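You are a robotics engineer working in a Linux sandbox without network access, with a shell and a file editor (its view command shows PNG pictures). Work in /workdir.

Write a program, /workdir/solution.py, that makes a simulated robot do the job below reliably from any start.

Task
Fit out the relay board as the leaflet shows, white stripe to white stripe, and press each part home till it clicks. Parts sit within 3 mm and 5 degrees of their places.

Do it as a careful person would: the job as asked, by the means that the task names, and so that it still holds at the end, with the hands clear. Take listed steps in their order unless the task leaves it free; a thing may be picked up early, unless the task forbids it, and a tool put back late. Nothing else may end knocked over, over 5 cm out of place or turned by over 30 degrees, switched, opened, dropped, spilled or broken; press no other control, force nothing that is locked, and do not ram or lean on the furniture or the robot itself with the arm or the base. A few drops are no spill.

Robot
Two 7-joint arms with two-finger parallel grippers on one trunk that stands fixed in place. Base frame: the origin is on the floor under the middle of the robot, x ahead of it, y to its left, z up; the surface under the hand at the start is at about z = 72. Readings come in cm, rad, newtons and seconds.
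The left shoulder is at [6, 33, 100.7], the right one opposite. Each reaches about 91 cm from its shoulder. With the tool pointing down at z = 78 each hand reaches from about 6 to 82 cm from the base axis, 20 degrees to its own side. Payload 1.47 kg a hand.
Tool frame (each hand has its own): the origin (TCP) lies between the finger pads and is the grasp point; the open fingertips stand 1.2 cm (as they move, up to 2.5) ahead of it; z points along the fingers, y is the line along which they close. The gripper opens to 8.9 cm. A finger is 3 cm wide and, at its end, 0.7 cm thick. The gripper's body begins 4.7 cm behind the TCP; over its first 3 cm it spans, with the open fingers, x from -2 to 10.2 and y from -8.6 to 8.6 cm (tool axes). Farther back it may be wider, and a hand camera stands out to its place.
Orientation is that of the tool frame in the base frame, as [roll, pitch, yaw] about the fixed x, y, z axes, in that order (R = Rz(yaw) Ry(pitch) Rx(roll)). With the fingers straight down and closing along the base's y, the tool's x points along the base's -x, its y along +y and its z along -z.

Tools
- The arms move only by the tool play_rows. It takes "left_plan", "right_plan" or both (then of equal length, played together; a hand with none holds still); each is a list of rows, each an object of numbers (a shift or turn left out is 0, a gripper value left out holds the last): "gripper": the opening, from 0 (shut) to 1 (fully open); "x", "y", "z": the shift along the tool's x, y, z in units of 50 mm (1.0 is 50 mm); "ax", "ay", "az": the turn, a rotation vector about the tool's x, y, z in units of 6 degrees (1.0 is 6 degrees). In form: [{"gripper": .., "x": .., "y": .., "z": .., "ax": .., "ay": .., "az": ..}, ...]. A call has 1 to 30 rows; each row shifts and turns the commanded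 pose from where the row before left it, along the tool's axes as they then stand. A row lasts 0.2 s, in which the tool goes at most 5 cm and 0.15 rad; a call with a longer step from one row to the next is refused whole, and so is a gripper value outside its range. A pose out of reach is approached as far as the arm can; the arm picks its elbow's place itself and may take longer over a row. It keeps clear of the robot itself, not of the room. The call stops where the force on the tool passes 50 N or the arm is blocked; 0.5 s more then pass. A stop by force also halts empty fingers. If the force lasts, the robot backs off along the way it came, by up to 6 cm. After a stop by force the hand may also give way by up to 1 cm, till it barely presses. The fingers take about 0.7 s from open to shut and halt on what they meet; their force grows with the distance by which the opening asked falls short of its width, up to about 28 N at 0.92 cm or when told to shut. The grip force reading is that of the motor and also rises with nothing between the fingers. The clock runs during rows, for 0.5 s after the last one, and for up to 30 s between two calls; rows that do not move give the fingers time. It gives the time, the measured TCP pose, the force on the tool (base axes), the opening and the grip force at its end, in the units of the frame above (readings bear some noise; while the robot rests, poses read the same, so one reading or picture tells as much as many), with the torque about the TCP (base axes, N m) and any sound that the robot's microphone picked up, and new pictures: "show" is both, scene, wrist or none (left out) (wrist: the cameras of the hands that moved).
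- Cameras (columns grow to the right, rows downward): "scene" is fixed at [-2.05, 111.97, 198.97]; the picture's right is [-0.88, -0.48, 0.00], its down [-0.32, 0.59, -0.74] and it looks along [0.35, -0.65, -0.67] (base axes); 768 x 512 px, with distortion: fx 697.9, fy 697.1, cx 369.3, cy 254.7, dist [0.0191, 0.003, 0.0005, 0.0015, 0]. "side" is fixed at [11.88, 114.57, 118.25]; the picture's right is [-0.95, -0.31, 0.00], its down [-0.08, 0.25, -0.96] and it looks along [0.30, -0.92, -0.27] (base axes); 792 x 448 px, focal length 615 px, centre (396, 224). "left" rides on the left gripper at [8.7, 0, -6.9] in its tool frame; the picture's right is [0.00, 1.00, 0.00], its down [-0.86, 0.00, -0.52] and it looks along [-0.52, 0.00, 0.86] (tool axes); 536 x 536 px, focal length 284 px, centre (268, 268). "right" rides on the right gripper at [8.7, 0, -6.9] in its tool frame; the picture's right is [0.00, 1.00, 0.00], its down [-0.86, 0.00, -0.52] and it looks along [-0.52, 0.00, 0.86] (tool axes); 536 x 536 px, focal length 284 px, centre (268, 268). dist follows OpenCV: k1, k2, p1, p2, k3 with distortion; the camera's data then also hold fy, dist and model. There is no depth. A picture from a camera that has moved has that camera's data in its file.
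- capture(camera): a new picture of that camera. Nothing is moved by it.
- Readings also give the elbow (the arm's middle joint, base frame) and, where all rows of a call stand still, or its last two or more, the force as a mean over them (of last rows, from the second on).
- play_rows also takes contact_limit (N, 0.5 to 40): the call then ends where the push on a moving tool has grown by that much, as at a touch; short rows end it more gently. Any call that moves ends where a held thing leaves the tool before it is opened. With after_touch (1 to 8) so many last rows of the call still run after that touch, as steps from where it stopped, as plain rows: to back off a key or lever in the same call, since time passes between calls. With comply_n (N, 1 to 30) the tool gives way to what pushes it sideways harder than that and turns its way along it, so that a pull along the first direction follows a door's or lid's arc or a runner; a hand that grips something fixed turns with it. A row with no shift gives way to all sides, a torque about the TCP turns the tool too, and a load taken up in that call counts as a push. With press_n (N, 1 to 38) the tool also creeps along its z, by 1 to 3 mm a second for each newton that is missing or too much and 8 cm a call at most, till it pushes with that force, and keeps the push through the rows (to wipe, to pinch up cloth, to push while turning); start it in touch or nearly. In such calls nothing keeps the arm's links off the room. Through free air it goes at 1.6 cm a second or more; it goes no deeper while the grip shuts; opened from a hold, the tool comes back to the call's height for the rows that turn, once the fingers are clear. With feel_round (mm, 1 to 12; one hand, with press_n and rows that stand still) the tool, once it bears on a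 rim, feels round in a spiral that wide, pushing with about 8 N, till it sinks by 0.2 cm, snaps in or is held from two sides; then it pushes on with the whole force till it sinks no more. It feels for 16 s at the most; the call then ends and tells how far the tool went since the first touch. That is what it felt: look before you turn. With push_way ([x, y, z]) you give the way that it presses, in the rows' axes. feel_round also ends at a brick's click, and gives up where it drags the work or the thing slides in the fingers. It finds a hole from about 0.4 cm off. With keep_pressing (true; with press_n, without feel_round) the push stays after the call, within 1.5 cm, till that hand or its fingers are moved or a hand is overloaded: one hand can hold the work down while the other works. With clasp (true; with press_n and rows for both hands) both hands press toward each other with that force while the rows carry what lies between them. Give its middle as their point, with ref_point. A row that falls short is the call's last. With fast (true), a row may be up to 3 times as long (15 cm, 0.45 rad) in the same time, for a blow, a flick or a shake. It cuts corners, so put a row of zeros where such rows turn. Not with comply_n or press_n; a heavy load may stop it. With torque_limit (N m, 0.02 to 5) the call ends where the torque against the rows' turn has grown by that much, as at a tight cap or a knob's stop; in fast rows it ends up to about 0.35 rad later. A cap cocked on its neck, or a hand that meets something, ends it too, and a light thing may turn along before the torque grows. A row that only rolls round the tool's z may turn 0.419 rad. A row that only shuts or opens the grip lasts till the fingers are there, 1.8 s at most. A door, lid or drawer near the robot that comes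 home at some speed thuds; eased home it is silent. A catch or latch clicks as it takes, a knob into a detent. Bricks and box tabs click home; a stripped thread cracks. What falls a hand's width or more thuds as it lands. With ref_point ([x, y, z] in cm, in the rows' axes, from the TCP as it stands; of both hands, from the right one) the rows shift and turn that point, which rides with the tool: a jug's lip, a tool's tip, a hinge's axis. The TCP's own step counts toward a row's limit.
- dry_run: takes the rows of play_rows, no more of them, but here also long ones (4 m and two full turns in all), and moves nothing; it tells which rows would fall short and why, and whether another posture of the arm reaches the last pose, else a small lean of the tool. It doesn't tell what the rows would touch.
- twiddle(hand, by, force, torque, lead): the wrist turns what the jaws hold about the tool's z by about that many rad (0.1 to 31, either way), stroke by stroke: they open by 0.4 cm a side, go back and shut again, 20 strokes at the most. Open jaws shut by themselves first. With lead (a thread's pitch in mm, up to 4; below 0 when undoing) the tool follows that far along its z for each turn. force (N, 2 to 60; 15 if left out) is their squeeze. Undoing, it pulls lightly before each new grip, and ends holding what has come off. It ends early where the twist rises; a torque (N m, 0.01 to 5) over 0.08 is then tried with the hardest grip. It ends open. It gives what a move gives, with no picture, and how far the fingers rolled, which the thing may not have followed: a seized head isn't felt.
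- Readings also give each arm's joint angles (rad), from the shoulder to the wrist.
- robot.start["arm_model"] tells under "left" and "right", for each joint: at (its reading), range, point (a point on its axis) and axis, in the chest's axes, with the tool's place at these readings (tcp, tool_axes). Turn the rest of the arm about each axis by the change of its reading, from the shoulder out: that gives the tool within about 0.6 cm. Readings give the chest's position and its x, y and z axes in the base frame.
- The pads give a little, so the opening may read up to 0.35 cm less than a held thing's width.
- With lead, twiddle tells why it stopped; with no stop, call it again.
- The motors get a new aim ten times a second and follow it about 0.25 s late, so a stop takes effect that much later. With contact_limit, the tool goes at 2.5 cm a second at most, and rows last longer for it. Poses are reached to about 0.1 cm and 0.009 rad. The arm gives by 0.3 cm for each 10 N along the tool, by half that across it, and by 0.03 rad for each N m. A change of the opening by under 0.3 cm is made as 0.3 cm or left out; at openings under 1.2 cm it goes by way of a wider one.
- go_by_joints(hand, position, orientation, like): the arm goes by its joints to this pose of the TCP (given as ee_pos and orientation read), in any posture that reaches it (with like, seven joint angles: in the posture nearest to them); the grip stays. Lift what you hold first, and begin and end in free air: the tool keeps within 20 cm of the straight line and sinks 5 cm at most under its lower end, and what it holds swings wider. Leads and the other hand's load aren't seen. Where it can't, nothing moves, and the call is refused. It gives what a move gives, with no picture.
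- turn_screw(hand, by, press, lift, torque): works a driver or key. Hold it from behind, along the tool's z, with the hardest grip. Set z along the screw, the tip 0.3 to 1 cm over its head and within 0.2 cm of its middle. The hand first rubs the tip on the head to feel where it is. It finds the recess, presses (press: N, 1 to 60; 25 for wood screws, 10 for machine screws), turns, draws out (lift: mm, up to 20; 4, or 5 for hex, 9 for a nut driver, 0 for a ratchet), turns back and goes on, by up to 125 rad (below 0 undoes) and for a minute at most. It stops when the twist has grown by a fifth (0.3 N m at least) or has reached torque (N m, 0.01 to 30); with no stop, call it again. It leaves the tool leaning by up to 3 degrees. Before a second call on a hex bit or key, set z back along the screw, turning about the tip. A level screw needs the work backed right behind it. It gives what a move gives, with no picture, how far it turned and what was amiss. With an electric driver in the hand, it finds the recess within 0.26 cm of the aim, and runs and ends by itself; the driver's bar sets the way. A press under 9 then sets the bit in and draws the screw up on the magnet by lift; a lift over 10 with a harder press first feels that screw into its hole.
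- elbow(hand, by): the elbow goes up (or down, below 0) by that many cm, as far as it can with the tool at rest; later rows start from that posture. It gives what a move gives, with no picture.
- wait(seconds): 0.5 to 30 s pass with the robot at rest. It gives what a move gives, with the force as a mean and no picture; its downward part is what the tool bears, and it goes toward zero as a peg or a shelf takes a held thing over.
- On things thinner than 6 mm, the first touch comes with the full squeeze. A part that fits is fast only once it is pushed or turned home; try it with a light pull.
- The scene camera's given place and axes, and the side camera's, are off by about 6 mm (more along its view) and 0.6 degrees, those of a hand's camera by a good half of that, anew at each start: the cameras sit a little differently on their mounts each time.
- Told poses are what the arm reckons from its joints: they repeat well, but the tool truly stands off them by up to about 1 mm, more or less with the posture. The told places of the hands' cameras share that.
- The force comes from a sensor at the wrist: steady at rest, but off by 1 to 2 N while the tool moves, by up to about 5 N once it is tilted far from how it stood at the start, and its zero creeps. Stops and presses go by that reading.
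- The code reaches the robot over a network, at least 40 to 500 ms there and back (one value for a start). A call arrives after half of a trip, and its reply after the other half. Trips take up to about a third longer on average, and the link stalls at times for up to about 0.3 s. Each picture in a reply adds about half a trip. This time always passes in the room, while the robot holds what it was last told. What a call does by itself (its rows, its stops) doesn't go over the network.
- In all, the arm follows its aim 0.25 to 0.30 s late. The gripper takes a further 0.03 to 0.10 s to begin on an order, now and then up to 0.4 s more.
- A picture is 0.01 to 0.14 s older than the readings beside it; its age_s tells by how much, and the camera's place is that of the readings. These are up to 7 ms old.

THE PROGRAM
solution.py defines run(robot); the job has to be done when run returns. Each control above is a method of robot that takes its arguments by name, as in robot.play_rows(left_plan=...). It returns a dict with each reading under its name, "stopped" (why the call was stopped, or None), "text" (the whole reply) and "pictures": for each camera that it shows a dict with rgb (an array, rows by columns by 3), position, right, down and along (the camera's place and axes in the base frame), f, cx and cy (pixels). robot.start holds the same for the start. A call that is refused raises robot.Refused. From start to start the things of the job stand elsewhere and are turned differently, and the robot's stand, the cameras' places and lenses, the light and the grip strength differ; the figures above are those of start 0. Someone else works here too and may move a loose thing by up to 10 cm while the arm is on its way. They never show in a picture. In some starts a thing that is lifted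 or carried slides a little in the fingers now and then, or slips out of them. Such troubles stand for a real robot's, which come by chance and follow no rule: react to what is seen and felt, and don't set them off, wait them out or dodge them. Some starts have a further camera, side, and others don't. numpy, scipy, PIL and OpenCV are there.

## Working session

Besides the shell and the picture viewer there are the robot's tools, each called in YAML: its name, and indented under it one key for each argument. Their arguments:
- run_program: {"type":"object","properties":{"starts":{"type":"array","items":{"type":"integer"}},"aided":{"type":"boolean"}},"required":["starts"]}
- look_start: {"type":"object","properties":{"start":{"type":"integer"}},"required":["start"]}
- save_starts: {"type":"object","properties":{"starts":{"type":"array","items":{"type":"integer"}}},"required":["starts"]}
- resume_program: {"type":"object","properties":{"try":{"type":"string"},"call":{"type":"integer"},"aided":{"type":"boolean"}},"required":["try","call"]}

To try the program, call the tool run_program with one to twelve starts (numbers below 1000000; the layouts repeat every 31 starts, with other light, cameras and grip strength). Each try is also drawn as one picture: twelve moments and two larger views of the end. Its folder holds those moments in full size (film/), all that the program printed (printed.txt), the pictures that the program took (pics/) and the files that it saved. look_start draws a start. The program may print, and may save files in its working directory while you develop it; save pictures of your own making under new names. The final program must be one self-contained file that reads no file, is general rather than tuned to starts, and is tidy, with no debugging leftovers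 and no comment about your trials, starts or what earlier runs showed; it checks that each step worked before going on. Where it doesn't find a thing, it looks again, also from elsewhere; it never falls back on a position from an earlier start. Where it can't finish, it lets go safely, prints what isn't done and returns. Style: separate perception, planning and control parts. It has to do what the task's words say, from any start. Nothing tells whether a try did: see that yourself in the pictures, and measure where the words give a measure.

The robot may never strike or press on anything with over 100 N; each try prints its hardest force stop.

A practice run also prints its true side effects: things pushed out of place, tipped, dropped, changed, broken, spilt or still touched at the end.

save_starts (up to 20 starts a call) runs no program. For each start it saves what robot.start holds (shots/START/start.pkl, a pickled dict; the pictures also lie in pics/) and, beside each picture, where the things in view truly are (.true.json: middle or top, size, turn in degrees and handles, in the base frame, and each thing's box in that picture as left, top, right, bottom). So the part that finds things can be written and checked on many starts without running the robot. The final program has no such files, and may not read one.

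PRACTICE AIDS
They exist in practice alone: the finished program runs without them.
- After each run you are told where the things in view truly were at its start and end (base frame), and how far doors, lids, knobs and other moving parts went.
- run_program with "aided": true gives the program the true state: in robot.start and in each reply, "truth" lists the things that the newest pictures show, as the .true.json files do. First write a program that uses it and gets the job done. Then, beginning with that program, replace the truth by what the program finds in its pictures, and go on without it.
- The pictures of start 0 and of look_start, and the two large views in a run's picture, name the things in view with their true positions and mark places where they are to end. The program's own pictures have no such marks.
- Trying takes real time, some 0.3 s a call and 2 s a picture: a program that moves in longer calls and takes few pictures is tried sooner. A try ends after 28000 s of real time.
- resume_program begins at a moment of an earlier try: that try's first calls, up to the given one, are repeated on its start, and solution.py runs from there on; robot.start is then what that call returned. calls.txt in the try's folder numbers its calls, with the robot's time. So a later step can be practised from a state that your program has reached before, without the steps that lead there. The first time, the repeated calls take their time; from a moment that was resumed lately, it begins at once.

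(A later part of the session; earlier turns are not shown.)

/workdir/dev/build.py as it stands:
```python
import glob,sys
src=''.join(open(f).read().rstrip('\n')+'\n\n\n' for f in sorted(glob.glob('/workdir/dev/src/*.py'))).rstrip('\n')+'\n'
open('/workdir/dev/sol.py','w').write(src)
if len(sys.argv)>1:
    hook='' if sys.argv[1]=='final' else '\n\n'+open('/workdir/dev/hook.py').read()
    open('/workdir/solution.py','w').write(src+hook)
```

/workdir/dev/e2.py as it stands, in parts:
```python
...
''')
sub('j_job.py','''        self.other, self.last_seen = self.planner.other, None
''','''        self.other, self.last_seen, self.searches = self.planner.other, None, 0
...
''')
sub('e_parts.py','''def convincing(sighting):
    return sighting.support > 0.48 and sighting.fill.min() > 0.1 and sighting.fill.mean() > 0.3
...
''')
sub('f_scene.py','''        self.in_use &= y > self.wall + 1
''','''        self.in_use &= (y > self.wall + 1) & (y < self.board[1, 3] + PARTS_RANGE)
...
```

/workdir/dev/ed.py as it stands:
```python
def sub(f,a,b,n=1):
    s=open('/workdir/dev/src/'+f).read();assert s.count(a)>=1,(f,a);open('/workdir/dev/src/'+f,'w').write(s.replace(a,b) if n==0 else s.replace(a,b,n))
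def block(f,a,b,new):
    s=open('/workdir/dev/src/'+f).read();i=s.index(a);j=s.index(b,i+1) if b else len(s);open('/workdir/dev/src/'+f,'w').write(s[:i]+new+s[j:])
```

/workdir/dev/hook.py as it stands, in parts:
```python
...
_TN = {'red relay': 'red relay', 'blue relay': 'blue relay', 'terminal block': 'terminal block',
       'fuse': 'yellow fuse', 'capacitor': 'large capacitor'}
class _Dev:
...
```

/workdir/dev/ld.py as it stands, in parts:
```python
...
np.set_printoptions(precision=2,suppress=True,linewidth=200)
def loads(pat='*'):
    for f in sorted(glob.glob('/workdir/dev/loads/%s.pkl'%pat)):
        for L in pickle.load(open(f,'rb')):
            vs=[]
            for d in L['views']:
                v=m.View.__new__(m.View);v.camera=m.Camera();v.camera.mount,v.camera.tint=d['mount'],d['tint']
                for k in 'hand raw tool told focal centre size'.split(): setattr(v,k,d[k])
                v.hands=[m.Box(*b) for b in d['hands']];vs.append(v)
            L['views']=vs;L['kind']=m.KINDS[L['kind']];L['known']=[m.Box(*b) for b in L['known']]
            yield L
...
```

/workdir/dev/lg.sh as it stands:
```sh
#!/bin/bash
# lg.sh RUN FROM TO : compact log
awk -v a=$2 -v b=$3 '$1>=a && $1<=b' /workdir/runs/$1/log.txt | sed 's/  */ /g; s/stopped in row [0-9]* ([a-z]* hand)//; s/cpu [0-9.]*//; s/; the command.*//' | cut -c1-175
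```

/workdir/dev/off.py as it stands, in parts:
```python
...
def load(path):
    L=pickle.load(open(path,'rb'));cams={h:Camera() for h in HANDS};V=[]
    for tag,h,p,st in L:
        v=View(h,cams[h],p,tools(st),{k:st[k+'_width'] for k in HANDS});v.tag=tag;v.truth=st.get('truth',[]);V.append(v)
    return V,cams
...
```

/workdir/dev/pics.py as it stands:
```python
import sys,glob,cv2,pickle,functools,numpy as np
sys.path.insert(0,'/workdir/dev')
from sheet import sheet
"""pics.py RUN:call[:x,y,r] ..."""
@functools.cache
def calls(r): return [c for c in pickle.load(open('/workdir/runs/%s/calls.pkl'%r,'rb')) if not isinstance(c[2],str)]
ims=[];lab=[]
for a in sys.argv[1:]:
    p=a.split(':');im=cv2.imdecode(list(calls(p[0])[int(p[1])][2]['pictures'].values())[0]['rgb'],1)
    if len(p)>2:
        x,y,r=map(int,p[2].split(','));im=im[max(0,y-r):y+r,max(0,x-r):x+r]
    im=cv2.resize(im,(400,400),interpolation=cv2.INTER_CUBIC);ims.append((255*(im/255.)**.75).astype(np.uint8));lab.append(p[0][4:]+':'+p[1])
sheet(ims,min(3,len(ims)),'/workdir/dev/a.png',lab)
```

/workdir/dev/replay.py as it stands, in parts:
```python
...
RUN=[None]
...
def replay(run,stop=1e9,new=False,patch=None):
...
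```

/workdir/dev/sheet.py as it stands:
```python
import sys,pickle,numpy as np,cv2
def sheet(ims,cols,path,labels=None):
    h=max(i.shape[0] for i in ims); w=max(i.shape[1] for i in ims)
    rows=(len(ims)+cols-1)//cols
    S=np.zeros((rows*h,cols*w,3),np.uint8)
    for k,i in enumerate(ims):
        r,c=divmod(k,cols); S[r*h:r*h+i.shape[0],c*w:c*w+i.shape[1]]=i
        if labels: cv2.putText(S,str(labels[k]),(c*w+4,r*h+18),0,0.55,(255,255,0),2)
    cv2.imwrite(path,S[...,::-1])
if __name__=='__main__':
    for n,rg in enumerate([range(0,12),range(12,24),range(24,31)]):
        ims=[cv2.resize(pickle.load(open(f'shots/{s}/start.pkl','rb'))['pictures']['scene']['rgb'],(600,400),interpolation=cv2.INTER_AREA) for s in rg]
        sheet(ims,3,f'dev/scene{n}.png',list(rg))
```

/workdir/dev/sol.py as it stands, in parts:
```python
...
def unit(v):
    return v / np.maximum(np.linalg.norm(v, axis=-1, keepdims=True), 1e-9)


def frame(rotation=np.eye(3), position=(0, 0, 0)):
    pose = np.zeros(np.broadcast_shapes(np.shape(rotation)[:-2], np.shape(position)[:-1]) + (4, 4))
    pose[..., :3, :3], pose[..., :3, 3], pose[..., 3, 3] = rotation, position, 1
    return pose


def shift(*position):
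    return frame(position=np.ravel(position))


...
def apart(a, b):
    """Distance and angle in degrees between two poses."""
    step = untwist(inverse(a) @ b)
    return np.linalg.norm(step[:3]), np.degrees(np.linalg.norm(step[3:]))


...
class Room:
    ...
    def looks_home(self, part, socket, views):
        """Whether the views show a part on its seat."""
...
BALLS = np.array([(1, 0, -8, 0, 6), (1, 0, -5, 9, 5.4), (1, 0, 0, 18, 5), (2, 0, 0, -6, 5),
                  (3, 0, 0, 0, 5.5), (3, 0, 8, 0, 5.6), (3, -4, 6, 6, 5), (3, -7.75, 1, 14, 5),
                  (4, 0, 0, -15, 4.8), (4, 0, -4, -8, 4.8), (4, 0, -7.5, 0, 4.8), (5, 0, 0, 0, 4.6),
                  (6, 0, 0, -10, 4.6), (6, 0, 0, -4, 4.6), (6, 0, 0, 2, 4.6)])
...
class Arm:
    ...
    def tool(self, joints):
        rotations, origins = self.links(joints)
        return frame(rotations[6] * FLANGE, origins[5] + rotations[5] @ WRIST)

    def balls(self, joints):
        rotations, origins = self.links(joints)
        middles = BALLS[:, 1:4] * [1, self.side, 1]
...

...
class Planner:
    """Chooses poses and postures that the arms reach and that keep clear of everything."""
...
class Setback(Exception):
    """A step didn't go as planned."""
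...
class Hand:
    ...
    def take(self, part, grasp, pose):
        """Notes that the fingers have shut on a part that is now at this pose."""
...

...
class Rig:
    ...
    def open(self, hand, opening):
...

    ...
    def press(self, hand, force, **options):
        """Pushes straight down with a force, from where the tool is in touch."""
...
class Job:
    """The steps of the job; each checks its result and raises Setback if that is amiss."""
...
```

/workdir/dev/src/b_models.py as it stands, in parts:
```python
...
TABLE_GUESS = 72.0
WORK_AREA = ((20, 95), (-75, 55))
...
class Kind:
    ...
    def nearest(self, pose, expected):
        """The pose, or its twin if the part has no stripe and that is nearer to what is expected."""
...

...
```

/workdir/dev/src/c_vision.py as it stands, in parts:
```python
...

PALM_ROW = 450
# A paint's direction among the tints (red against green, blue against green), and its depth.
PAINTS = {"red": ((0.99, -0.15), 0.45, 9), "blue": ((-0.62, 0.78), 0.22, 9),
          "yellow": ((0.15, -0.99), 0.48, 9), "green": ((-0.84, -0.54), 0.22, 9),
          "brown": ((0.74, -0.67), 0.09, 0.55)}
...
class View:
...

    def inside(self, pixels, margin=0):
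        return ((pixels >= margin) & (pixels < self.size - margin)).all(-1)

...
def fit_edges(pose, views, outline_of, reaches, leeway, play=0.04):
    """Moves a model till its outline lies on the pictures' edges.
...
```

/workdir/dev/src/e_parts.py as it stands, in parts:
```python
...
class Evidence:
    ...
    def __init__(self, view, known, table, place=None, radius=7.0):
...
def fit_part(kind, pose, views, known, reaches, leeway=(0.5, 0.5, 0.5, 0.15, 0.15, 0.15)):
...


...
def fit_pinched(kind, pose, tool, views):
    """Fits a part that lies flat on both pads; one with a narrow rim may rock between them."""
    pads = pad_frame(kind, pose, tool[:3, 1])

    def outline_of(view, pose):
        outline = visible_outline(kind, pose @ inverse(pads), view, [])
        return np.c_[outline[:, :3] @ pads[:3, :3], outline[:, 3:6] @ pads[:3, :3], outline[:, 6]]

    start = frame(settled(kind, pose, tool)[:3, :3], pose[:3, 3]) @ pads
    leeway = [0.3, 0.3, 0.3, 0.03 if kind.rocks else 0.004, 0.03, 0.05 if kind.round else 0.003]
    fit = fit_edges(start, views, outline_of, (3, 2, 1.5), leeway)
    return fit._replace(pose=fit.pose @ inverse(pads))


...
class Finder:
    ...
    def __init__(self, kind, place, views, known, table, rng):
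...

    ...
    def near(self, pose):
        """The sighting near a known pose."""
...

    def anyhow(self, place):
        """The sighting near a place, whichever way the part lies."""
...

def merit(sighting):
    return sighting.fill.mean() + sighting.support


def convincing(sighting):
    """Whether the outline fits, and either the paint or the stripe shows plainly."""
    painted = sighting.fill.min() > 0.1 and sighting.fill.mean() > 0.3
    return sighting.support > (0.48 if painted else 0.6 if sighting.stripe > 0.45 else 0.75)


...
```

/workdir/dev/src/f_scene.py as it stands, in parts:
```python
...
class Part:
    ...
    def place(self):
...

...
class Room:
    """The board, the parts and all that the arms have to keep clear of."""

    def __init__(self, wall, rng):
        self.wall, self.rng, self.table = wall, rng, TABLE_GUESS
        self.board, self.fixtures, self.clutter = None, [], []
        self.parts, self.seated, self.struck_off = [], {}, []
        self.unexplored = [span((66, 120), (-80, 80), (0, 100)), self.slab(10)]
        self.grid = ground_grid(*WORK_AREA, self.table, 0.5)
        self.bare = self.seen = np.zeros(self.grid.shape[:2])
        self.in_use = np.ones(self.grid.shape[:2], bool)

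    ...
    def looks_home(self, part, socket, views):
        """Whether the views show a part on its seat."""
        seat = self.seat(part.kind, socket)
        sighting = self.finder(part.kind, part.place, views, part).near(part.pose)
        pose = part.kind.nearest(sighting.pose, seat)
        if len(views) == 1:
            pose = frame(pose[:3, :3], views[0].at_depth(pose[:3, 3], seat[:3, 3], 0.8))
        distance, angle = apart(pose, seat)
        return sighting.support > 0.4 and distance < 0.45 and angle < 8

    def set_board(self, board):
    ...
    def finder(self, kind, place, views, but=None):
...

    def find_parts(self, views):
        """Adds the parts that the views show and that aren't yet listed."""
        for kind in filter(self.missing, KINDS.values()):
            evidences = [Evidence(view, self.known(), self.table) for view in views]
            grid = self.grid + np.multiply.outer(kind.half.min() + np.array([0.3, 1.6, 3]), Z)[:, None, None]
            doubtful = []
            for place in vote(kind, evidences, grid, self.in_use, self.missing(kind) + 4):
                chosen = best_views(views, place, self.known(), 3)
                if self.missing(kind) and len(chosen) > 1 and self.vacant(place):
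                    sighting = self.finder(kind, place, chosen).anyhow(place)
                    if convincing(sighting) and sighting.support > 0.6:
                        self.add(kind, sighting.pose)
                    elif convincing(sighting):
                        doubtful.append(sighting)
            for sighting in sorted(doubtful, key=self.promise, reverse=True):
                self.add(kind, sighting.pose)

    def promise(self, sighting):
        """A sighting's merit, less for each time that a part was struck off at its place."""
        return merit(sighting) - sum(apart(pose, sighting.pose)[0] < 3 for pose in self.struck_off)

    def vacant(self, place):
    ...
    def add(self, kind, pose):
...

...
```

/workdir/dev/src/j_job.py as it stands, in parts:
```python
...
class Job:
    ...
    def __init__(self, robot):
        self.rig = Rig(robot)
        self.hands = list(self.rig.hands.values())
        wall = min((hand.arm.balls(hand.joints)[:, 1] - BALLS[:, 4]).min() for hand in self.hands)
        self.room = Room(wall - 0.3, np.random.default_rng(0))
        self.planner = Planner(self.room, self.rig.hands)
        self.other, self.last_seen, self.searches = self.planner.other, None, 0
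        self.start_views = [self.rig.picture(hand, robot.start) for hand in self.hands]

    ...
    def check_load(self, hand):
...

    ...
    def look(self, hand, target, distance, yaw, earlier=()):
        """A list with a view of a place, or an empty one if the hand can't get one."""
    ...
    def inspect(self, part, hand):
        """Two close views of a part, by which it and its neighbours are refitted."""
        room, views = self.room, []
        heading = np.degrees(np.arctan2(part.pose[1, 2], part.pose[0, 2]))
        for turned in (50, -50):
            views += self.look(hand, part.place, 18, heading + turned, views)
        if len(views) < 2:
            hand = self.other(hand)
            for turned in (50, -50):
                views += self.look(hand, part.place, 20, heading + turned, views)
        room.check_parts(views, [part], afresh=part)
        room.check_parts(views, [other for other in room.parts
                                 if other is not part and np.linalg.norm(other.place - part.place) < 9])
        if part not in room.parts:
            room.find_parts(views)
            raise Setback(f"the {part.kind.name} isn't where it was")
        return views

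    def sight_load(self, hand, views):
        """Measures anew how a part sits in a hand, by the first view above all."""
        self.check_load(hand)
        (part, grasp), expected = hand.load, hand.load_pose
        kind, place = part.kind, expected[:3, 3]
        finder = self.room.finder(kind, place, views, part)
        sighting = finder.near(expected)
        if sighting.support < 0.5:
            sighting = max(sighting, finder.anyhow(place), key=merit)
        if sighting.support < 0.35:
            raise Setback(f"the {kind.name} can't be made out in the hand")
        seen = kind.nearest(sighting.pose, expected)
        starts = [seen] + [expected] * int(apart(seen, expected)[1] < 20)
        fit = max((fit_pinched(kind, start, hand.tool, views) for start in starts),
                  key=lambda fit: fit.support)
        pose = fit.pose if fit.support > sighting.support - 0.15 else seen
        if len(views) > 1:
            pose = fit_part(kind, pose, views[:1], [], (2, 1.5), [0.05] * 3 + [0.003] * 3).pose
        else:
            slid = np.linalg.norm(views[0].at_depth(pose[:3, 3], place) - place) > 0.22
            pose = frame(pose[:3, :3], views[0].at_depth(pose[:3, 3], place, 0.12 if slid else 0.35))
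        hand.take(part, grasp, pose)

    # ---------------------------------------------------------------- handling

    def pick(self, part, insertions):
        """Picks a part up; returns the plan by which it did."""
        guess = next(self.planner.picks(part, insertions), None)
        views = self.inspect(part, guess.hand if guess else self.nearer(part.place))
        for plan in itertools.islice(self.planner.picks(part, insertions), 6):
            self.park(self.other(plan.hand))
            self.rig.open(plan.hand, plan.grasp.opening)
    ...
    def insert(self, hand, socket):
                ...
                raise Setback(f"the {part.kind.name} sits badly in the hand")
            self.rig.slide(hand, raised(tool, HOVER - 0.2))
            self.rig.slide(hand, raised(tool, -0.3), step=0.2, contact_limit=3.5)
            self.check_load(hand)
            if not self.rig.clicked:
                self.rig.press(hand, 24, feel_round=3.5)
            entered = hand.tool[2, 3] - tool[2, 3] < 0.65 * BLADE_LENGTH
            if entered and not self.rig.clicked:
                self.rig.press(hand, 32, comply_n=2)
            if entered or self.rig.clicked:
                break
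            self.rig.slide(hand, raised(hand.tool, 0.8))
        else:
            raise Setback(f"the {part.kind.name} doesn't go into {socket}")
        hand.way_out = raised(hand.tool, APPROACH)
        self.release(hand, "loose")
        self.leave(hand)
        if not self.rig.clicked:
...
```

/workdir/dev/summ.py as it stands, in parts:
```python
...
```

```bash
cd /workdir/dev; cat > e3.py <<'EOF'
from ed import *
block('j_job.py','    def sight_load(self, hand, views):','    # ---------------------------------------------------------------- handling','''    def sight_load(self, hand, views):
        """Measures anew how a part sits in a hand."""
        self.check_load(hand)
        (part, grasp), expected = hand.load, hand.load_pose
        pose = self.room.finder(part.kind, expected[:3, 3], views, part).pinched(expected, hand.tool)
        if pose is None:
            raise Setback(f"the {part.kind.name} can't be made out in the hand")
        hand.take(part, grasp, pose)

''')
sub('e_parts.py','''

def merit(sighting):''','''
    def pinched(self, expected, tool):
        """The pose of a part in the fingers of a tool, by the first view above all, or None."""
        kind, views, sighting = self.kind, self.views, self.near(expected)
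        if sighting.support < 0.5:
            sighting = max(sighting, self.anyhow(expected[:3, 3]), key=merit)
        seen = kind.nearest(sighting.pose, expected)
        starts = [seen]
        if apart(seen, expected)[1] < 20:
            starts += [shift(aside * tool[:3, 1] - drop * Z) @ expected
                       for aside in (-0.1, 0.1) for drop in (-0.2, 0, 0.2, 0.4, 0.6)]
        fit = max((fit_pinched(kind, start, tool, views) for start in starts),
                  key=lambda fit: fit.support - min(apart(fit.pose, expected)[1] / 60, 0.15))
        if max(fit.support, sighting.support) < 0.35:
            return None
        pose = fit.pose if fit.support > sighting.support - 0.15 else seen
        if len(views) > 1:
            return fit_part(kind, pose, views[:1], [], (2, 1.5), [0.05] * 3 + [0.003] * 3).pose
        return frame(pose[:3, :3], views[0].ranged(pose[:3, 3], expected[:3, 3], SLIDING))


def merit(sighting):''')
sub('e_parts.py','''NUDGE =''','''SLIDING = np.array([0.08, 0.08, 0.25])
NUDGE =''')
sub('e_parts.py','fit_edges(start, views, outline_of, (3, 2, 1.5), leeway)','fit_edges(start, views, outline_of, (2.5, 2, 1.5), leeway)')
sub('e_parts.py','''    painted = sighting.fill.min() > 0.1 and sighting.fill.mean() > 0.3
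    return sighting.support > (0.48 if painted else 0.6 if sighting.stripe > 0.45 else 0.75)
''','''    painted = sighting.fill.mean() > 0.3
    if painted and sighting.fill.min() > 0.1:
        return sighting.support > 0.48
    return sighting.support > (0.6 if painted or sighting.stripe > 0.45 else 0.75)
''')
sub('e_parts.py','''def merit(sighting):
    return sighting.fill.mean() + sighting.support
''','''def merit(sighting):
    return sighting.fill.mean() + sighting.support + 0.5 * convincing(sighting)
''')
sub('c_vision.py','''    def inside(self''','''    def ranged(self, seen, expected, doubts):
        """The likeliest point on the ray of a seen one, given where it is expected and how surely."""
        ray = unit(seen - self.eye)
        pull = ray / doubts ** 2
        return seen + ray * (pull @ (expected - seen) - RANGE_BIAS / RANGE_DOUBT ** 2) / (
            pull @ ray + RANGE_DOUBT ** -2)

    def inside(self''')
sub('c_vision.py','''PALM_ROW = 450
''','''PALM_ROW = 450
# The distance of a held part, judged by its size, comes out a little long and is this uncertain.
RANGE_BIAS, RANGE_DOUBT = 0.08, 0.09
''')
sub('f_scene.py','''        return sighting.support > 0.4 and distance < 0.45 and angle < 8
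''','''        slack = 1.5 if len(views) == 1 else 1
        return sighting.support > 0.4 and distance < 0.45 * slack and angle < 9 * slack
''')
sub('j_job.py','''        heading = np.degrees(np.arctan2(part.pose[1, 2], part.pose[0, 2]))
        for turned in (50, -50):
            views += self.look(hand, part.place, 18''','''        heading = np.degrees(np.arctan2(part.pose[1, 2], part.pose[0, 2]))
        heading += (0, 35, -35)[(room.strikes(part.pose) + part.failures // 2) % 3]
        for turned in (50, -50):
            views += self.look(hand, part.place, 18''')
sub('f_scene.py','''            for sighting in sorted(doubtful, key=self.promise, reverse=True):
                self.add(kind, sighting.pose)

    def promise(self, sighting):
        """A sighting's merit, less for each time that a part was struck off at its place."""
        return merit(sighting) - sum(apart(pose, sighting.pose)[0] < 3 for pose in self.struck_off)
''','''            for sighting in sorted(doubtful, key=lambda seen: self.strikes(seen.pose) - merit(seen)):
                self.add(kind, sighting.pose)

    def strikes(self, pose):
        """How often a closer look has failed to show a part at about this place."""
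        return sum(apart(pose, other)[0] < 3 for other in self.struck_off)
''')
sub('j_job.py','''        self.rig.press(hand, 32, comply_n=2)
        proud =''','''        for force in (22, 32):
            if not self.rig.clicked:
                self.rig.press(hand, force, comply_n=2)
        proud =''')
sub('j_job.py','''        wall = min((hand.arm.balls(hand.joints)[:, 1] - BALLS[:, 4]).min() for hand in self.hands)
        self.room = Room(wall - 0.3, np.random.default_rng(0))
        self.planner = Planner(self.room, self.rig.hands)
''','''        self.room = Room(np.random.default_rng(0))
        self.planner = Planner(self.room, self.rig.hands)
        right = self.rig.hands["right"]
        self.room.wall = (right.arm.balls(right.joints)[:, 1] - BALLS[:, 4]).min() - 0.3
''')
sub('f_scene.py','''    def __init__(self, wall, rng):
        self.wall, self.rng, self.table = wall, rng, TABLE_GUESS
''','''    def __init__(self, rng):
        self.rng, self.table, self.wall = rng, TABLE_GUESS, WORK_AREA[1][0]
''')
EOF
python e3.py; python build.py dev
```

```text
(no output)
```

run_program:
  starts: [19,4,14,16,18,22]
  aided: true

```text
start 19: the program ran to its end; ended at 642 s after 325 calls; force stops 0; side effects: none; picture: runs/020_start19/film.png
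truly, at the start (base frame, cm): red relay middle [46.9, -29.7, 73.4], turned -26.0 degrees; blue relay middle [46.1, 8.2, 73.4], turned -71.0 degrees; blue relay middle [61.0, -20.3, 73.9], turned -90.0 degrees; blue relay middle [72.2, -27.6, 73.4], turned -5.0 degrees; terminal block middle [52.2, -3.4, 73.0], turned -155.0 degrees; yellow fuse middle [38.0, 12.3, 72.5], turned 81.0 degrees; large capacitor middle [41.2, -1.9, 73.5], turned -94.0 degrees; left parts holder middle [58.0, 15.5, 72.8], turned -90.0 degrees; right parts holder middle [58.0, -29.5, 72.8], turned -90.0 degrees; new coil middle [56.5, 37.5, 74.5], turned -65.0 degrees; leaflet middle [85.2, -2.3, 85.3], turned -87.0 degrees
truly, at the end (base frame, cm): red relay middle [64.5, 1.2, 75.5], turned -90.0 degrees; blue relay middle [64.5, -9.7, 75.5], turned -90.0 degrees; blue relay middle [64.5, -15.1, 75.5], turned -90.0 degrees; blue relay middle [64.4, -4.2, 75.6], turned -90.0 degrees; terminal block middle [57.9, -0.2, 75.2], turned -90.0 degrees; yellow fuse middle [57.9, -7.0, 75.2], turned 90.0 degrees; large capacitor middle [57.9, -13.8, 76.1], turned -90.0 degrees; new coil middle [56.5, 37.5, 74.5], turned -65.0 degrees; right parts holder middle [58.0, -29.5, 72.8], turned -90.0 degrees; left parts holder middle [58.0, 15.5, 72.8], turned -90.0 degrees; star knob middle [56.2, 60.0, 80.3], turned -90.0 degrees; coil clamp middle [61.5, 60.0, 79.9], turned -90.0 degrees; burnt coil middle [61.5, 60.0, 76.1], turned -90.0 degrees; star knob middle [66.8, 60.0, 80.3], turned -90.0 degrees
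4700 uF: the capacitor slipped out of the right hand
All parts are pressed home.

start 4: the program ran to its end; ended at 635 s after 295 calls; force stops 0; side effects: none; picture: runs/020_start4/film.png
truly, at the start (base frame, cm): red relay middle [52.6, -14.9, 73.7], turned 179.0 degrees; blue relay middle [37.9, 13.0, 73.4], turned -174.0 degrees; blue relay middle [43.8, 1.8, 73.4], turned 37.0 degrees; blue relay middle [72.4, -21.8, 73.4], turned -10.0 degrees; terminal block middle [52.6, 34.0, 72.7], turned 137.0 degrees; yellow fuse middle [73.7, 26.5, 72.5], turned 14.0 degrees; large capacitor middle [52.8, -40.7, 73.5], turned -34.0 degrees; left parts holder middle [58.0, 20.5, 72.8], turned -90.0 degrees; right parts holder middle [58.0, -24.5, 72.8], turned -90.0 degrees; new coil middle [56.5, 42.5, 74.5], turned -65.0 degrees; filament spool middle [87.5, -37.5, 75.2], turned -90.0 degrees
truly, at the end (base frame, cm): red relay middle [64.5, 6.1, 75.5], turned -90.0 degrees; blue relay middle [64.5, -10.1, 75.5], turned -90.0 degrees; blue relay middle [64.5, 0.7, 75.5], turned -90.0 degrees; blue relay middle [64.4, -4.6, 75.6], turned -90.0 degrees; terminal block middle [57.9, 4.8, 75.2], turned -91.0 degrees; yellow fuse middle [57.9, -2.0, 75.2], turned 90.0 degrees; large capacitor middle [57.9, -8.8, 76.2], turned -91.0 degrees; new coil middle [56.5, 42.5, 74.5], turned -65.0 degrees; right parts holder middle [58.0, -24.5, 72.8], turned -90.0 degrees; left parts holder middle [58.0, 20.5, 72.8], turned -90.0 degrees; star knob middle [56.2, 65.0, 80.3], turned -90.0 degrees; coil clamp middle [61.5, 65.0, 79.9], turned -90.0 degrees
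24 V IN: the fingers missed the terminal block
24 V IN: the terminal block isn't where it was
All parts are pressed home.

start 14: the program ran to its end; ended at 808 s after 346 calls; force stops 0; side effects: none; picture: runs/020_start14/film.png
truly, at the start (base frame, cm): red relay middle [72.3, -36.9, 73.4], turned 171.0 degrees; blue relay middle [45.9, 25.9, 73.4], turned -124.0 degrees; blue relay middle [70.8, 9.7, 73.4], turned -72.0 degrees; blue relay middle [73.6, -29.8, 73.4], turned -164.0 degrees; terminal block middle [43.3, 9.4, 72.7], turned 104.0 degrees; yellow fuse middle [59.9, 26.1, 72.5], turned -2.0 degrees; large capacitor middle [41.8, -12.8, 73.5], turned -173.0 degrees; left parts holder middle [58.0, 15.5, 72.8], turned -90.0 degrees; right parts holder middle [58.0, -29.5, 72.8], turned -90.0 degrees; new coil middle [56.5, 37.5, 74.5], turned -65.0 degrees
truly, at the end (base frame, cm): red relay middle [64.5, 1.1, 75.5], turned -90.0 degrees; blue relay middle [64.5, -15.1, 75.5], turned -90.0 degrees; blue relay middle [64.6, -9.7, 75.5], turned -90.0 degrees; blue relay middle [64.5, -4.3, 75.5], turned -90.0 degrees; terminal block middle [57.9, -0.2, 75.2], turned -90.0 degrees; yellow fuse middle [57.9, -7.0, 75.2], turned -90.0 degrees; large capacitor middle [57.9, -13.8, 76.1], turned -90.0 degrees; new coil middle [56.5, 37.5, 74.5], turned -65.0 degrees; right parts holder middle [58.0, -29.5, 72.8], turned -90.0 degrees; left parts holder middle [58.0, 15.5, 72.8], turned -90.0 degrees; star knob middle [56.2, 60.0, 80.3], turned -90.0 degrees; coil clamp middle [61.5, 60.0, 79.9], turned -90.0 degrees; burnt coil middle [61.5, 60.0, 76.1], turned -90.0 degrees; star knob middle [66.8, 60.0, 80.3],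 turned -90.0 degrees
MAIN: the red relay doesn't look home in MAIN
All parts are pressed home.

start 16: the program ran to its end; ended at 698 s after 335 calls; force stops 0; side effects: none; picture: runs/020_start16/film.png
truly, at the start (base frame, cm): red relay middle [36.9, -10.1, 73.4], turned 80.0 degrees; blue relay middle [47.0, 3.5, 73.4], turned 3.0 degrees; blue relay middle [68.2, 14.8, 73.4], turned 157.0 degrees; blue relay middle [58.6, -39.3, 73.4], turned -149.0 degrees; terminal block middle [34.8, 5.7, 72.7], turned -168.0 degrees; yellow fuse middle [52.1, -6.4, 72.7], turned -155.0 degrees; large capacitor middle [37.3, -27.7, 73.5], turned -118.0 degrees; left parts holder middle [58.0, 15.5, 72.8], turned -90.0 degrees; right parts holder middle [58.0, -29.5, 72.8], turned -90.0 degrees; new coil middle [56.5, 37.5, 74.5], turned -65.0 degrees
truly, at the end (base frame, cm): red relay middle [64.5, 1.1, 75.5], turned -90.0 degrees; blue relay middle [64.5, -9.7, 75.5], turned -90.0 degrees; blue relay middle [64.5, -4.3, 75.5], turned -89.0 degrees; blue relay middle [64.4, -15.1, 75.5], turned -90.0 degrees; terminal block middle [57.9, -0.2, 75.2], turned -90.0 degrees; yellow fuse middle [57.9, -7.0, 75.2], turned 90.0 degrees; large capacitor middle [57.9, -13.8, 76.1], turned -90.0 degrees; new coil middle [56.5, 37.5, 74.5], turned -65.0 degrees; right parts holder middle [58.0, -29.5, 72.8], turned -90.0 degrees; left parts holder middle [58.0, 15.5, 72.8], turned -90.0 degrees
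4700 uF: the capacitor can't be made out in the hand
4700 uF: the capacitor slipped out of the left hand
All parts are pressed home.

start 18: the program ran to its end; ended at 739 s after 323 calls; force stops 0; side effects: none; picture: runs/020_start18/film.png
truly, at the start (base frame, cm): red relay middle [59.8, -15.3, 73.8], turned -123.0 degrees; blue relay middle [40.1, 11.7, 73.4], turned 132.0 degrees; blue relay middle [46.5, 4.5, 73.4], turned -175.0 degrees; blue relay middle [62.9, -35.7, 73.4], turned 154.0 degrees; terminal block middle [48.0, -5.7, 72.7], turned -145.0 degrees; yellow fuse middle [60.4, 10.6, 73.0], turned -177.0 degrees; large capacitor middle [46.2, -25.5, 73.5], turned -53.0 degrees; left parts holder middle [58.0, 20.5, 72.8], turned -90.0 degrees; right parts holder middle [58.0, -24.5, 72.8], turned -90.0 degrees; leaflet middle [82.5, 2.4, 85.3], turned -89.0 degrees; new coil middle [56.5, 42.5, 74.5], turned -65.0 degrees
truly, at the end (base frame, cm): red relay middle [64.5, 6.1, 75.5], turned -90.0 degrees; blue relay middle [64.5, -4.7, 75.5], turned -90.0 degrees; blue relay middle [64.5, -10.1, 75.5], turned -90.0 degrees; blue relay middle [64.5, 0.8, 75.5], turned -90.0 degrees; terminal block middle [57.9, 4.8, 75.2], turned -90.0 degrees; yellow fuse middle [57.9, -2.0, 75.2], turned -90.0 degrees; large capacitor middle [57.9, -8.8, 76.1], turned -91.0 degrees; new coil middle [56.5, 42.5, 74.5], turned -65.0 degrees; right parts holder middle [58.0, -24.5, 72.8], turned -90.0 degrees; left parts holder middle [58.0, 20.5, 72.8], turned -90.0 degrees; star knob middle [56.2, 65.0, 80.3], turned -90.0 degrees; coil clamp middle [61.5, 65.0, 79.9], turned -90.0 degrees
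COIL 1: the blue relay has moved
4700 uF: the capacitor can't be made out in the hand
All parts are pressed home.

start 22: the program ran to its end; ended at 747 s after 327 calls; force stops 0; side effects: none; picture: runs/020_start22/film.png
truly, at the start (base frame, cm): red relay middle [49.6, -26.7, 73.4], turned 155.0 degrees; blue relay middle [51.7, 8.6, 73.4], turned 131.0 degrees; blue relay middle [67.6, 28.6, 73.4], turned -169.0 degrees; blue relay middle [51.6, -13.4, 73.4], turned -45.0 degrees; terminal block middle [72.9, 7.8, 72.7], turned -151.0 degrees; yellow fuse middle [53.4, -6.8, 72.5], turned -96.0 degrees; large capacitor middle [74.2, -22.5, 73.5], turned 114.0 degrees; right parts holder middle [63.0, -29.5, 72.8], turned -90.0 degrees; left parts holder middle [63.0, 15.5, 72.8], turned -90.0 degrees; new coil middle [61.5, 37.5, 74.5], turned -65.0 degrees
truly, at the end (base frame, cm): red relay middle [69.5, 1.1, 75.5], turned -90.0 degrees; blue relay middle [69.5, -15.1, 75.5], turned -90.0 degrees; blue relay middle [69.5, -9.7, 75.5], turned -90.0 degrees; blue relay middle [69.5, -4.3, 75.5], turned -90.0 degrees; terminal block middle [62.9, -0.2, 75.2], turned -90.0 degrees; yellow fuse middle [62.9, -7.0, 75.2], turned -90.0 degrees; large capacitor middle [62.9, -13.8, 76.1], turned -89.0 degrees; new coil middle [61.5, 37.5, 74.5], turned -65.0 degrees; right parts holder middle [63.0, -29.5, 72.8], turned -90.0 degrees; star knob middle [61.2, 60.0, 80.3], turned -90.0 degrees; left parts holder middle [63.0, 15.5, 72.8], turned -90.0 degrees; coil clamp middle [66.5, 60.0, 79.9], turned -90.0 degrees
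24 V IN: the terminal block slipped out of the left hand
FUSE: the fuse slipped out of the left hand
All parts are pressed home.
```

```bash
cd /workdir/dev; cat > sb.sh <<'EOF'
#!/bin/bash
grep "SETBACK\|REFUSED\|50 N\|looks_home.*False" ../runs/$1_start*/log.txt | sed 's/..\/runs\///; s/log.txt://; s/  */ /g' | awk '{k=$1 $2} k!=p{print} {p=k}' | cut -c1-150; python summ.py $1
EOF
chmod +x sb.sh; ./sb.sh 020; grep -B9 "SETBACK.*made out" ../runs/020_start1{6,8}/log.txt -h | sed 's/  */ /g' | cut -c1-170;  grep -B3 "MAIN False" ../runs/020_start14/log.txt -h | sed 's/  */ /g' | cut -c1-170
```

```text
020_start14/ 67 172.6 looks_home MAIN False
020_start16/268 559.4 < SETBACK pass_on the capacitor can't be made out in the hand
020_start16/286 595.5 < SETBACK present the capacitor slipped out of the left hand
020_start18/ 75 200.9 < SETBACK pick the blue relay has moved
020_start18/273 623.3 < SETBACK pass_on the capacitor can't be made out in the hand
020_start19/272 534.6 < SETBACK insert the capacitor slipped out of the right hand
020_start22/181 429.1 < SETBACK set_down the terminal block slipped out of the left hand
020_start22/242 563.1 < SETBACK insert the fuse slipped out of the left hand
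020_start4/176 387.4 < SETBACK pick the fingers missed the terminal block
020_start4/182 399.6 < SETBACK inspect the terminal block isn't where it was
020_start4 | MAIN l: 0.86 f(5,-1)0.05* | COIL1 r: 0.81 f(0,6)0.05* | COIL2 l: 0.84 f(-26,12)0.16* | COIL3 r: 0.80 f(0,8)0.03* | 24VIN r: 0.26 f(-4,-6)0.14* | FUSE r: 0.92 f(7,6)0.04* | 4700u l: 1.05 f(2,-5)0.00*
020_start14 | MAIN l: 0.69 f(3,0)-0.05* TOP p0.96 p0.96 | COIL1 l: 0.83 f(-3,1)0.04* | COIL2 r: 0.66 f(0,7)-0.10* | COIL3 r: 0.96 f(-2,7)0.11* | 24VIN l: 0.22 f(-12,0)0.06* | FUSE r: 0.74 f(-9,14)-0.12* | 4700u r: 0.96 f(6,2)0.09*
020_start16 | MAIN r: 0.81 f(-22,-8)0.08* | COIL1 r: 0.79 f(5,3)0.03* | COIL2 r: 0.85 f(5,0)0.10* | COIL3 l: 0.72 f(-30,2)0.01* | 24VIN l: 1.20 f(4,25)0.11* | FUSE l: 0.85 f(9,-1)-0.02* | 4700u r: 0.88 f(1,-1)-0.01*
020_start18 | MAIN l: 0.94 f(2,4)0.10* | COIL1 l: 1.25 f(-11,28)0.15* | COIL2 l: 0.75 f(4,-7)0.00* | COIL3 r: 0.84 f(6,-1)0.05* | 24VIN r: 0.19 f(0,-4)0.17 p0.05* | FUSE r: 0.62 f(4,1)-0.32* | 4700u l: 0.95 f(1,-6)0.09*
020_start19 | MAIN l: 0.69 f(-25,8)-0.04* | COIL1 l: 0.78 f(-24,1)0.09* | COIL2 r: 0.88 f(-22,-7)0.11* | COIL3 l: 0.79 f(-1,-2)0.00* | 24VIN l: 0.21 f(-1,-6)0.07* | FUSE l: 0.87 f(1,-3)-0.02* | 4700u r: | 4700u r: 0.93 f(1,2)0.03*
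020_start22 | MAIN l: 0.88 f(1,-1)0.10* | COIL1 r: 0.73 f(1,-10)-0.08* | COIL2 r: 0.78 f(0,9)-0.09* | COIL3 r: 0.78 f(-1,1)0.02* | 24VIN l: 0.09 f(-15,0)-0.07* | FUSE l: | FUSE r: 0.90 f(8,-1)0.01* | 4700u l: 0.98 f(1,-7)0.05*
263 550.7 < pick Pick(right pass slant 6 spare 1.20) cpu 2.2
263 550.7 > pass_on right 
263 550.7 > present right 
264 555.8 . go_b r [44.97 -2.07 81.99] F [-2. 0. -0.] w 2.96 dq 0.01 
265 557.4 . play l [36. 33.02 98.04] F [-0. -0. 0.] w 8.88 
266 559.4 . go_b l [44.97 5.77 88.84] F [-0. -0. 0.] w 8.88 dq 0.06 
266 559.4 < present Pass(roll 0 lean 0) cpu 0.4
268 559.4 near capacitor 2v [45.05 -0.07 81.93] fill [ 0.12 -0.05] sup 0.45 stripe 0.08 err [ 0.06 -0.71 -0.81] dyaw 177 tilt 37.3 (true 140)
268 559.4 anyhow capacitor 2v [44.39 -0.32 82.65] fill [0.32 0.4 ] sup 0.26 stripe 0.28 err [-0.19 -0.28 0.44] dyaw 49 tilt 99.7 (true 140)
268 559.4 < SETBACK pass_on the capacitor can't be made out in the hand
--
268 614.6 < pick Pick(right pass slant 9 spare 1.20) cpu 1.6
268 614.6 > pass_on right 
268 614.6 > present right 
269 617.4 . go_b r [45.03 -2.12 82.07] F [ 1. -1. 1.] w 2.92 dq 0.05 
270 618.8 . play l [35.98 32.98 98.03] F [0. 1. 0.] w 8.87 
271 623.3 . go_b l [44.98 6.17 88.26] F [0. 1. 0.] w 8.87 dq 0.01 
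271 623.3 < present Pass(roll 0 lean 0) cpu 0.2
273 623.3 near capacitor 2v [45.1 0.8 82.99] fill [0.14 0.3 ] sup 0.35 stripe 0.43 err [0.06 0.83 0.89] dyaw 173 tilt 43.5 (true 45)
273 623.3 anyhow capacitor 2v [45.77 0.55 83.2 ] fill [0.27 0.42] sup 0.26 stripe 0.02 err [1.23 0.65 1.5 ] dyaw 110 tilt 90.4 (true 45)
273 623.3 < SETBACK pass_on the capacitor can't be made out in the hand
 65 171.3 . play l [64.63 1.2 78.69] F [0. 0. 0.] w 3.87 
 66 172.6 . play l [64.65 1.21 84.61] F [ 0. 0. -0.] w 3.87 
 67 172.6 near red relay 1v [64.69 1.3 76.11] fill [0.78] sup 0.66 stripe 0.40 err [0.35 0.2 0.08] dyaw -90 tilt 17.0 (true 2)
 67 172.6 looks_home MAIN False
```

```bash
cd /workdir/dev; grep "capacitor [123]v" ../runs/020_start16/log.txt | head -12 | sed 's/  */ /g' | cut -c1-170; echo; grep "capacitor [123]v\|load moved" ../runs/020_start18/log.txt | tail -12 | sed 's/  */ /g' | cut -c1-170; python pics.py 020_start16:253:268,230,90 020_start16:255:268,230,90 020_start16:267:268,250,130 020_start18:272:268,250,130 020_start18:273:268,330,130 020_start14:67:268,270,100 2>&1 | tail -1; ./lg.sh 020_start16 250 258 | cut -c1-60
```

```text
 37 73.5 anyhow capacitor 3v [ 37.52 -27.28 73.38] fill [0.82 0.47 0.57] sup 0.71 stripe 0.47 err [-0.03 -0.07 -0.12] dyaw 178 tilt 90.0 (true 90)
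256 538.3 near capacitor 2v [ 37.59 -27.3 73.32] fill [0.63 0.71] sup 0.64 stripe 0.45 err [ 0.04 -0.08 -0.2 ] dyaw 179 tilt 88.5 (true 90)
256 538.3 anyhow capacitor 2v [ 37.56 -27.37 73.37] fill [0.75 0.85] sup 0.51 stripe 0.36 err [ 0.51 0.82 -0.13] dyaw -0 tilt 91.0 (true 90)
268 559.4 near capacitor 2v [45.05 -0.07 81.93] fill [ 0.12 -0.05] sup 0.45 stripe 0.08 err [ 0.06 -0.71 -0.81] dyaw 177 tilt 37.3 (true 140)
268 559.4 anyhow capacitor 2v [44.39 -0.32 82.65] fill [0.32 0.4 ] sup 0.26 stripe 0.28 err [-0.19 -0.28 0.44] dyaw 49 tilt 99.7 (true 140)
278 581.7 near capacitor 2v [44.16 -0.29 73.48] fill [0.67 0.71] sup 0.56 stripe 0.27 err [ 1.11 0.01 -0.02] dyaw 90 tilt 90.1 (true 90)
278 581.7 anyhow capacitor 2v [44.22 -0.3 73.54] fill [0.89 0.8 ] sup 0.68 stripe 0.37 err [ 0.07 -0. 0.05] dyaw -90 tilt 91.2 (true 90)
291 605.6 anyhow capacitor 2v [37.4 -3.15 73.49] fill [0.68 0.68] sup 0.75 stripe 0.52 err [-0.04 0.02 -0. ] dyaw 89 tilt 90.6 (true 90)
295 612.3 near capacitor 2v [37.41 -3.16 73.41] fill [0.64 0.63] sup 0.68 stripe 0.58 err [-0.03 0.01 -0.09] dyaw 89 tilt 89.9 (true 90)
295 612.3 anyhow capacitor 2v [37.41 -3.16 73.41] fill [0.64 0.63] sup 0.68 stripe 0.57 err [-0.03 0.01 -0.09] dyaw 89 tilt 90.0 (true 90)
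307 635.7 near capacitor 2v [45.02 -0.15 81.99] fill [ 0.25 -0.08] sup 0.70 stripe 0.64 err [ 0.02 -0.15 0.11] dyaw 97 tilt 46.3 (true 47)
316 652.6 near capacitor 1v [ 57.88 -13.93 78.17] fill [0.13] sup 0.82 stripe 0.49 err [-0.09 -0.13 -0.08] dyaw -90 tilt 3.0 (true 3)

261 600.3 near capacitor 2v [ 46.06 -25.07 73.39] fill [0.67 0.61] sup 0.69 stripe 0.62 err [ 0.19 -0.01 -0.11] dyaw -180 tilt 89.8 (true 90)
261 600.3 anyhow capacitor 2v [ 46.03 -25.08 73.36] fill [0.67 0.64] sup 0.65 stripe 0.61 err [ 0.16 -0.02 -0.13] dyaw 180 tilt 91.2 (true 90)
273 623.3 near capacitor 2v [45.1 0.8 82.99] fill [0.14 0.3 ] sup 0.35 stripe 0.43 err [0.06 0.83 0.89] dyaw 173 tilt 43.5 (true 45)
273 623.3 anyhow capacitor 2v [45.77 0.55 83.2 ] fill [0.27 0.42] sup 0.26 stripe 0.02 err [1.23 0.65 1.5 ] dyaw 110 tilt 90.4 (true 45)
283 649.9 near capacitor 2v [44.04 -0.02 73.38] fill [0.76 0.74] sup 0.68 stripe 0.74 err [ 0.09 -0.02 -0.11] dyaw 90 tilt 91.1 (true 90)
283 649.9 anyhow capacitor 2v [44.04 -0.02 73.38] fill [0.76 0.74] sup 0.68 stripe 0.74 err [ 0.09 -0.02 -0.11] dyaw 90 tilt 91.1 (true 90)
294 672.2 near capacitor 2v [44.99 0. 82.09] fill [ 0.13 -0.02] sup 0.58 stripe 0.28 err [-0.02 0.02 -0. ] dyaw 167 tilt 44.1 (true 44)
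294 672.2 load moved [ 0.01 -0.07 0.17] [0.35 0.03 1.36] err [-0.01 0.06 0.07] dyaw 166 tilt 44.6 (true 44)
304 692.7 near capacitor 1v [57.8 -8.76 78.16] fill [0.09] sup 0.79 stripe 0.41 err [-0.19 0.04 -0.09] dyaw -90 tilt 0.4 (true 0)
304 692.7 load moved [-0.04 0.05 -0.1 ] [-0.04 -0.49 -0.94] err [-0.06 0.02 0.05] dyaw -90 tilt 0.7 (true 0)
310 702.6 near capacitor 1v [57.59 -8.8 76.58] fill [-0.13] sup 0.74 stripe 0.26 err [-0.39 0.01 -0.06] dyaw -90 tilt 8.1 (true 1)
321 730.6 near capacitor 3v [57.98 -8.89 76.59] fill [-0.11 -0.04 0.1 ] sup 0.70 stripe 0.62 err [ 0.07 -0.08 -0.06] dyaw -91 tilt 1.2 (true 1)
IndexError: list index out of range
250 524.3 near fuse 1v [57.9 -7.35 75.29] fill [0.47] sup 0.
250 524.3 looks_home FUSE True
250 524.3 < insert 
250 524.3 < fit 
250 524.3 > fit capacitor 4700 uF
250 524.3 > pick capacitor@[ 37.52 -27.28 73.38] 
250 524.3 > inspect capacitor@[ 37.52 -27.28 73.38] right
251 528.5 . go_b l [35.97 33.06 98.02] F [-0. -1. 0.] w 2.24
252 529.7 . play r [ 35.97 -32.96 98.01] F [-1. -0. 0.] w 8.
253 535.4 . go_b r [ 37.56 -27.45 82.31] F [-1. -1. 0.] w 8.
255 538.3 . go_b r [ 37.3 -27.33 82.34] F [-1. -0. 0.] w 8.8
256 538.3 near capacitor 2v [ 37.59 -27.3 73.32] fill [0.63 
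256 538.3 anyhow capacitor 2v [ 37.56 -27.37 73.37] fill [0.
256 538.3 < inspect 
257 541.1 . play r [ 37.3 -27.33 82.34] F [-1. 0. 0.] w 4.19
258 543.5 . go_b r [ 37.73 -26.67 80.96] F [-1. -0. 1.] w 4.
```

```bash
cd /workdir/dev; python pics.py 020_start16:254:268,250,70 020_start16:256:268,250,70 020_start16:267:268,250,130 020_start18:272:268,250,130 020_start18:273:268,330,130 020_start14:67:268,270,100 2>&1 | tail -1
```

```text
(no output)
```

View /workdir/dev/a.png

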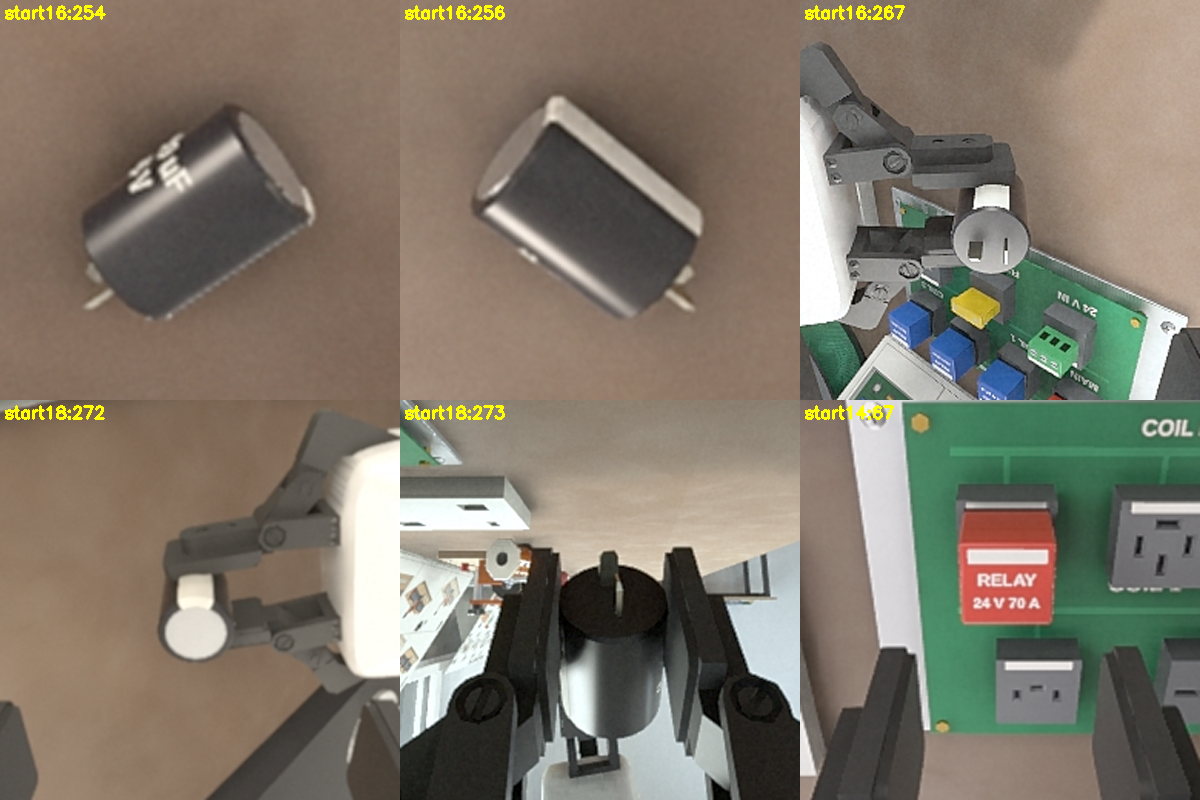

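```bash
cd /workdir/dev; cat > grab.py <<'EOF'
"""Collects the inputs of every sight_load, inspection and looks_home of some runs into loads/RUN.pkl (plain data)."""
import sys,os,pickle,numpy as np
from replay import replay
os.makedirs('loads',exist_ok=True)
for run in sys.argv[1:]:
    out=[]
    def patch(m):
        def rec(what,room,part,pose,views,**k):
            tn=m._TN[part.kind.name];T=[t for t in m._Dev.truth if t['name']==tn]
            t=min(T,key=lambda t:np.linalg.norm(t['centre']-pose[:3,3])) if T else None
            out.append(dict(what=what,run=run,n=m._Dev.n,kind=part.kind.name,expected=pose,truth=t,table=room.table,board=room.board,
                known=[tuple(b) for b in room.known(part)],
                views=[dict(hand=v.hand,raw=v.raw,tool=v.tool,told=v.told,focal=v.focal,centre=v.centre,size=v.size,hands=[tuple(b) for b in v.hands],mount=v.camera.mount,tint=v.camera.tint) for v in views],**k))
        f=m.Job.sight_load
        def g(self,hand,views,*a,**k):
            rec('load',self.room,hand.load.part,hand.load_pose,views,tool=hand.tool,width=hand.width)
            r=f(self,hand,views,*a,**k); out[-1]['result']=hand.load_pose; return r
        m.Job.sight_load=g
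        c=m.Room.check_parts
        def h(self,views,parts,afresh=None):
            if afresh: rec('inspect',self,afresh,afresh.pose,views)
            c(self,views,parts,afresh)
            if afresh: out[-1]['result']=afresh.pose
        m.Room.check_parts=h
        if hasattr(m.Room,'looks_home'):
            l=m.Room.looks_home
            def lh(self,part,socket,views):
                if len(views)==1: rec('home',self,part,part.pose,views,socket=socket)
                return l(self,part,socket,views)
            m.Room.looks_home=lh
    replay(run,patch=patch)
    pickle.dump(out,open('loads/%s.pkl'%run,'wb'));print(run,len(out))
EOF
sed -i "s/^def loads(pat='\*'):/def loads(what='load',pat='*'):/; s/^            vs=\[\]/            if L['what']!=what: continue\n            vs=[]/" ld.py
(python grab.py 019_start13 019_start11 019_start9 017_start1 017_start3 020_start14 020_start16 020_start18 > g1.txt 2>&1 &  python grab.py 019_start8 017_start6 017_start10 020_start4 020_start19 020_start22 016_start2 016_start15 > g2.txt 2>&1; wait); rm loads/019_start4.pkl; cat g1.txt g2.txt | grep "^0.._" | tr '\n' ' '; du -sh loads
```

```text
019_start13 29 019_start11 30 019_start9 30 017_start1 29 017_start3 24 020_start14 30 020_start16 32 020_start18 31 019_start8 31 017_start6 21 017_start10 22 020_start4 30 020_start19 32 020_start22 31 016_start2 23 016_start15 25 599M	loads
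```

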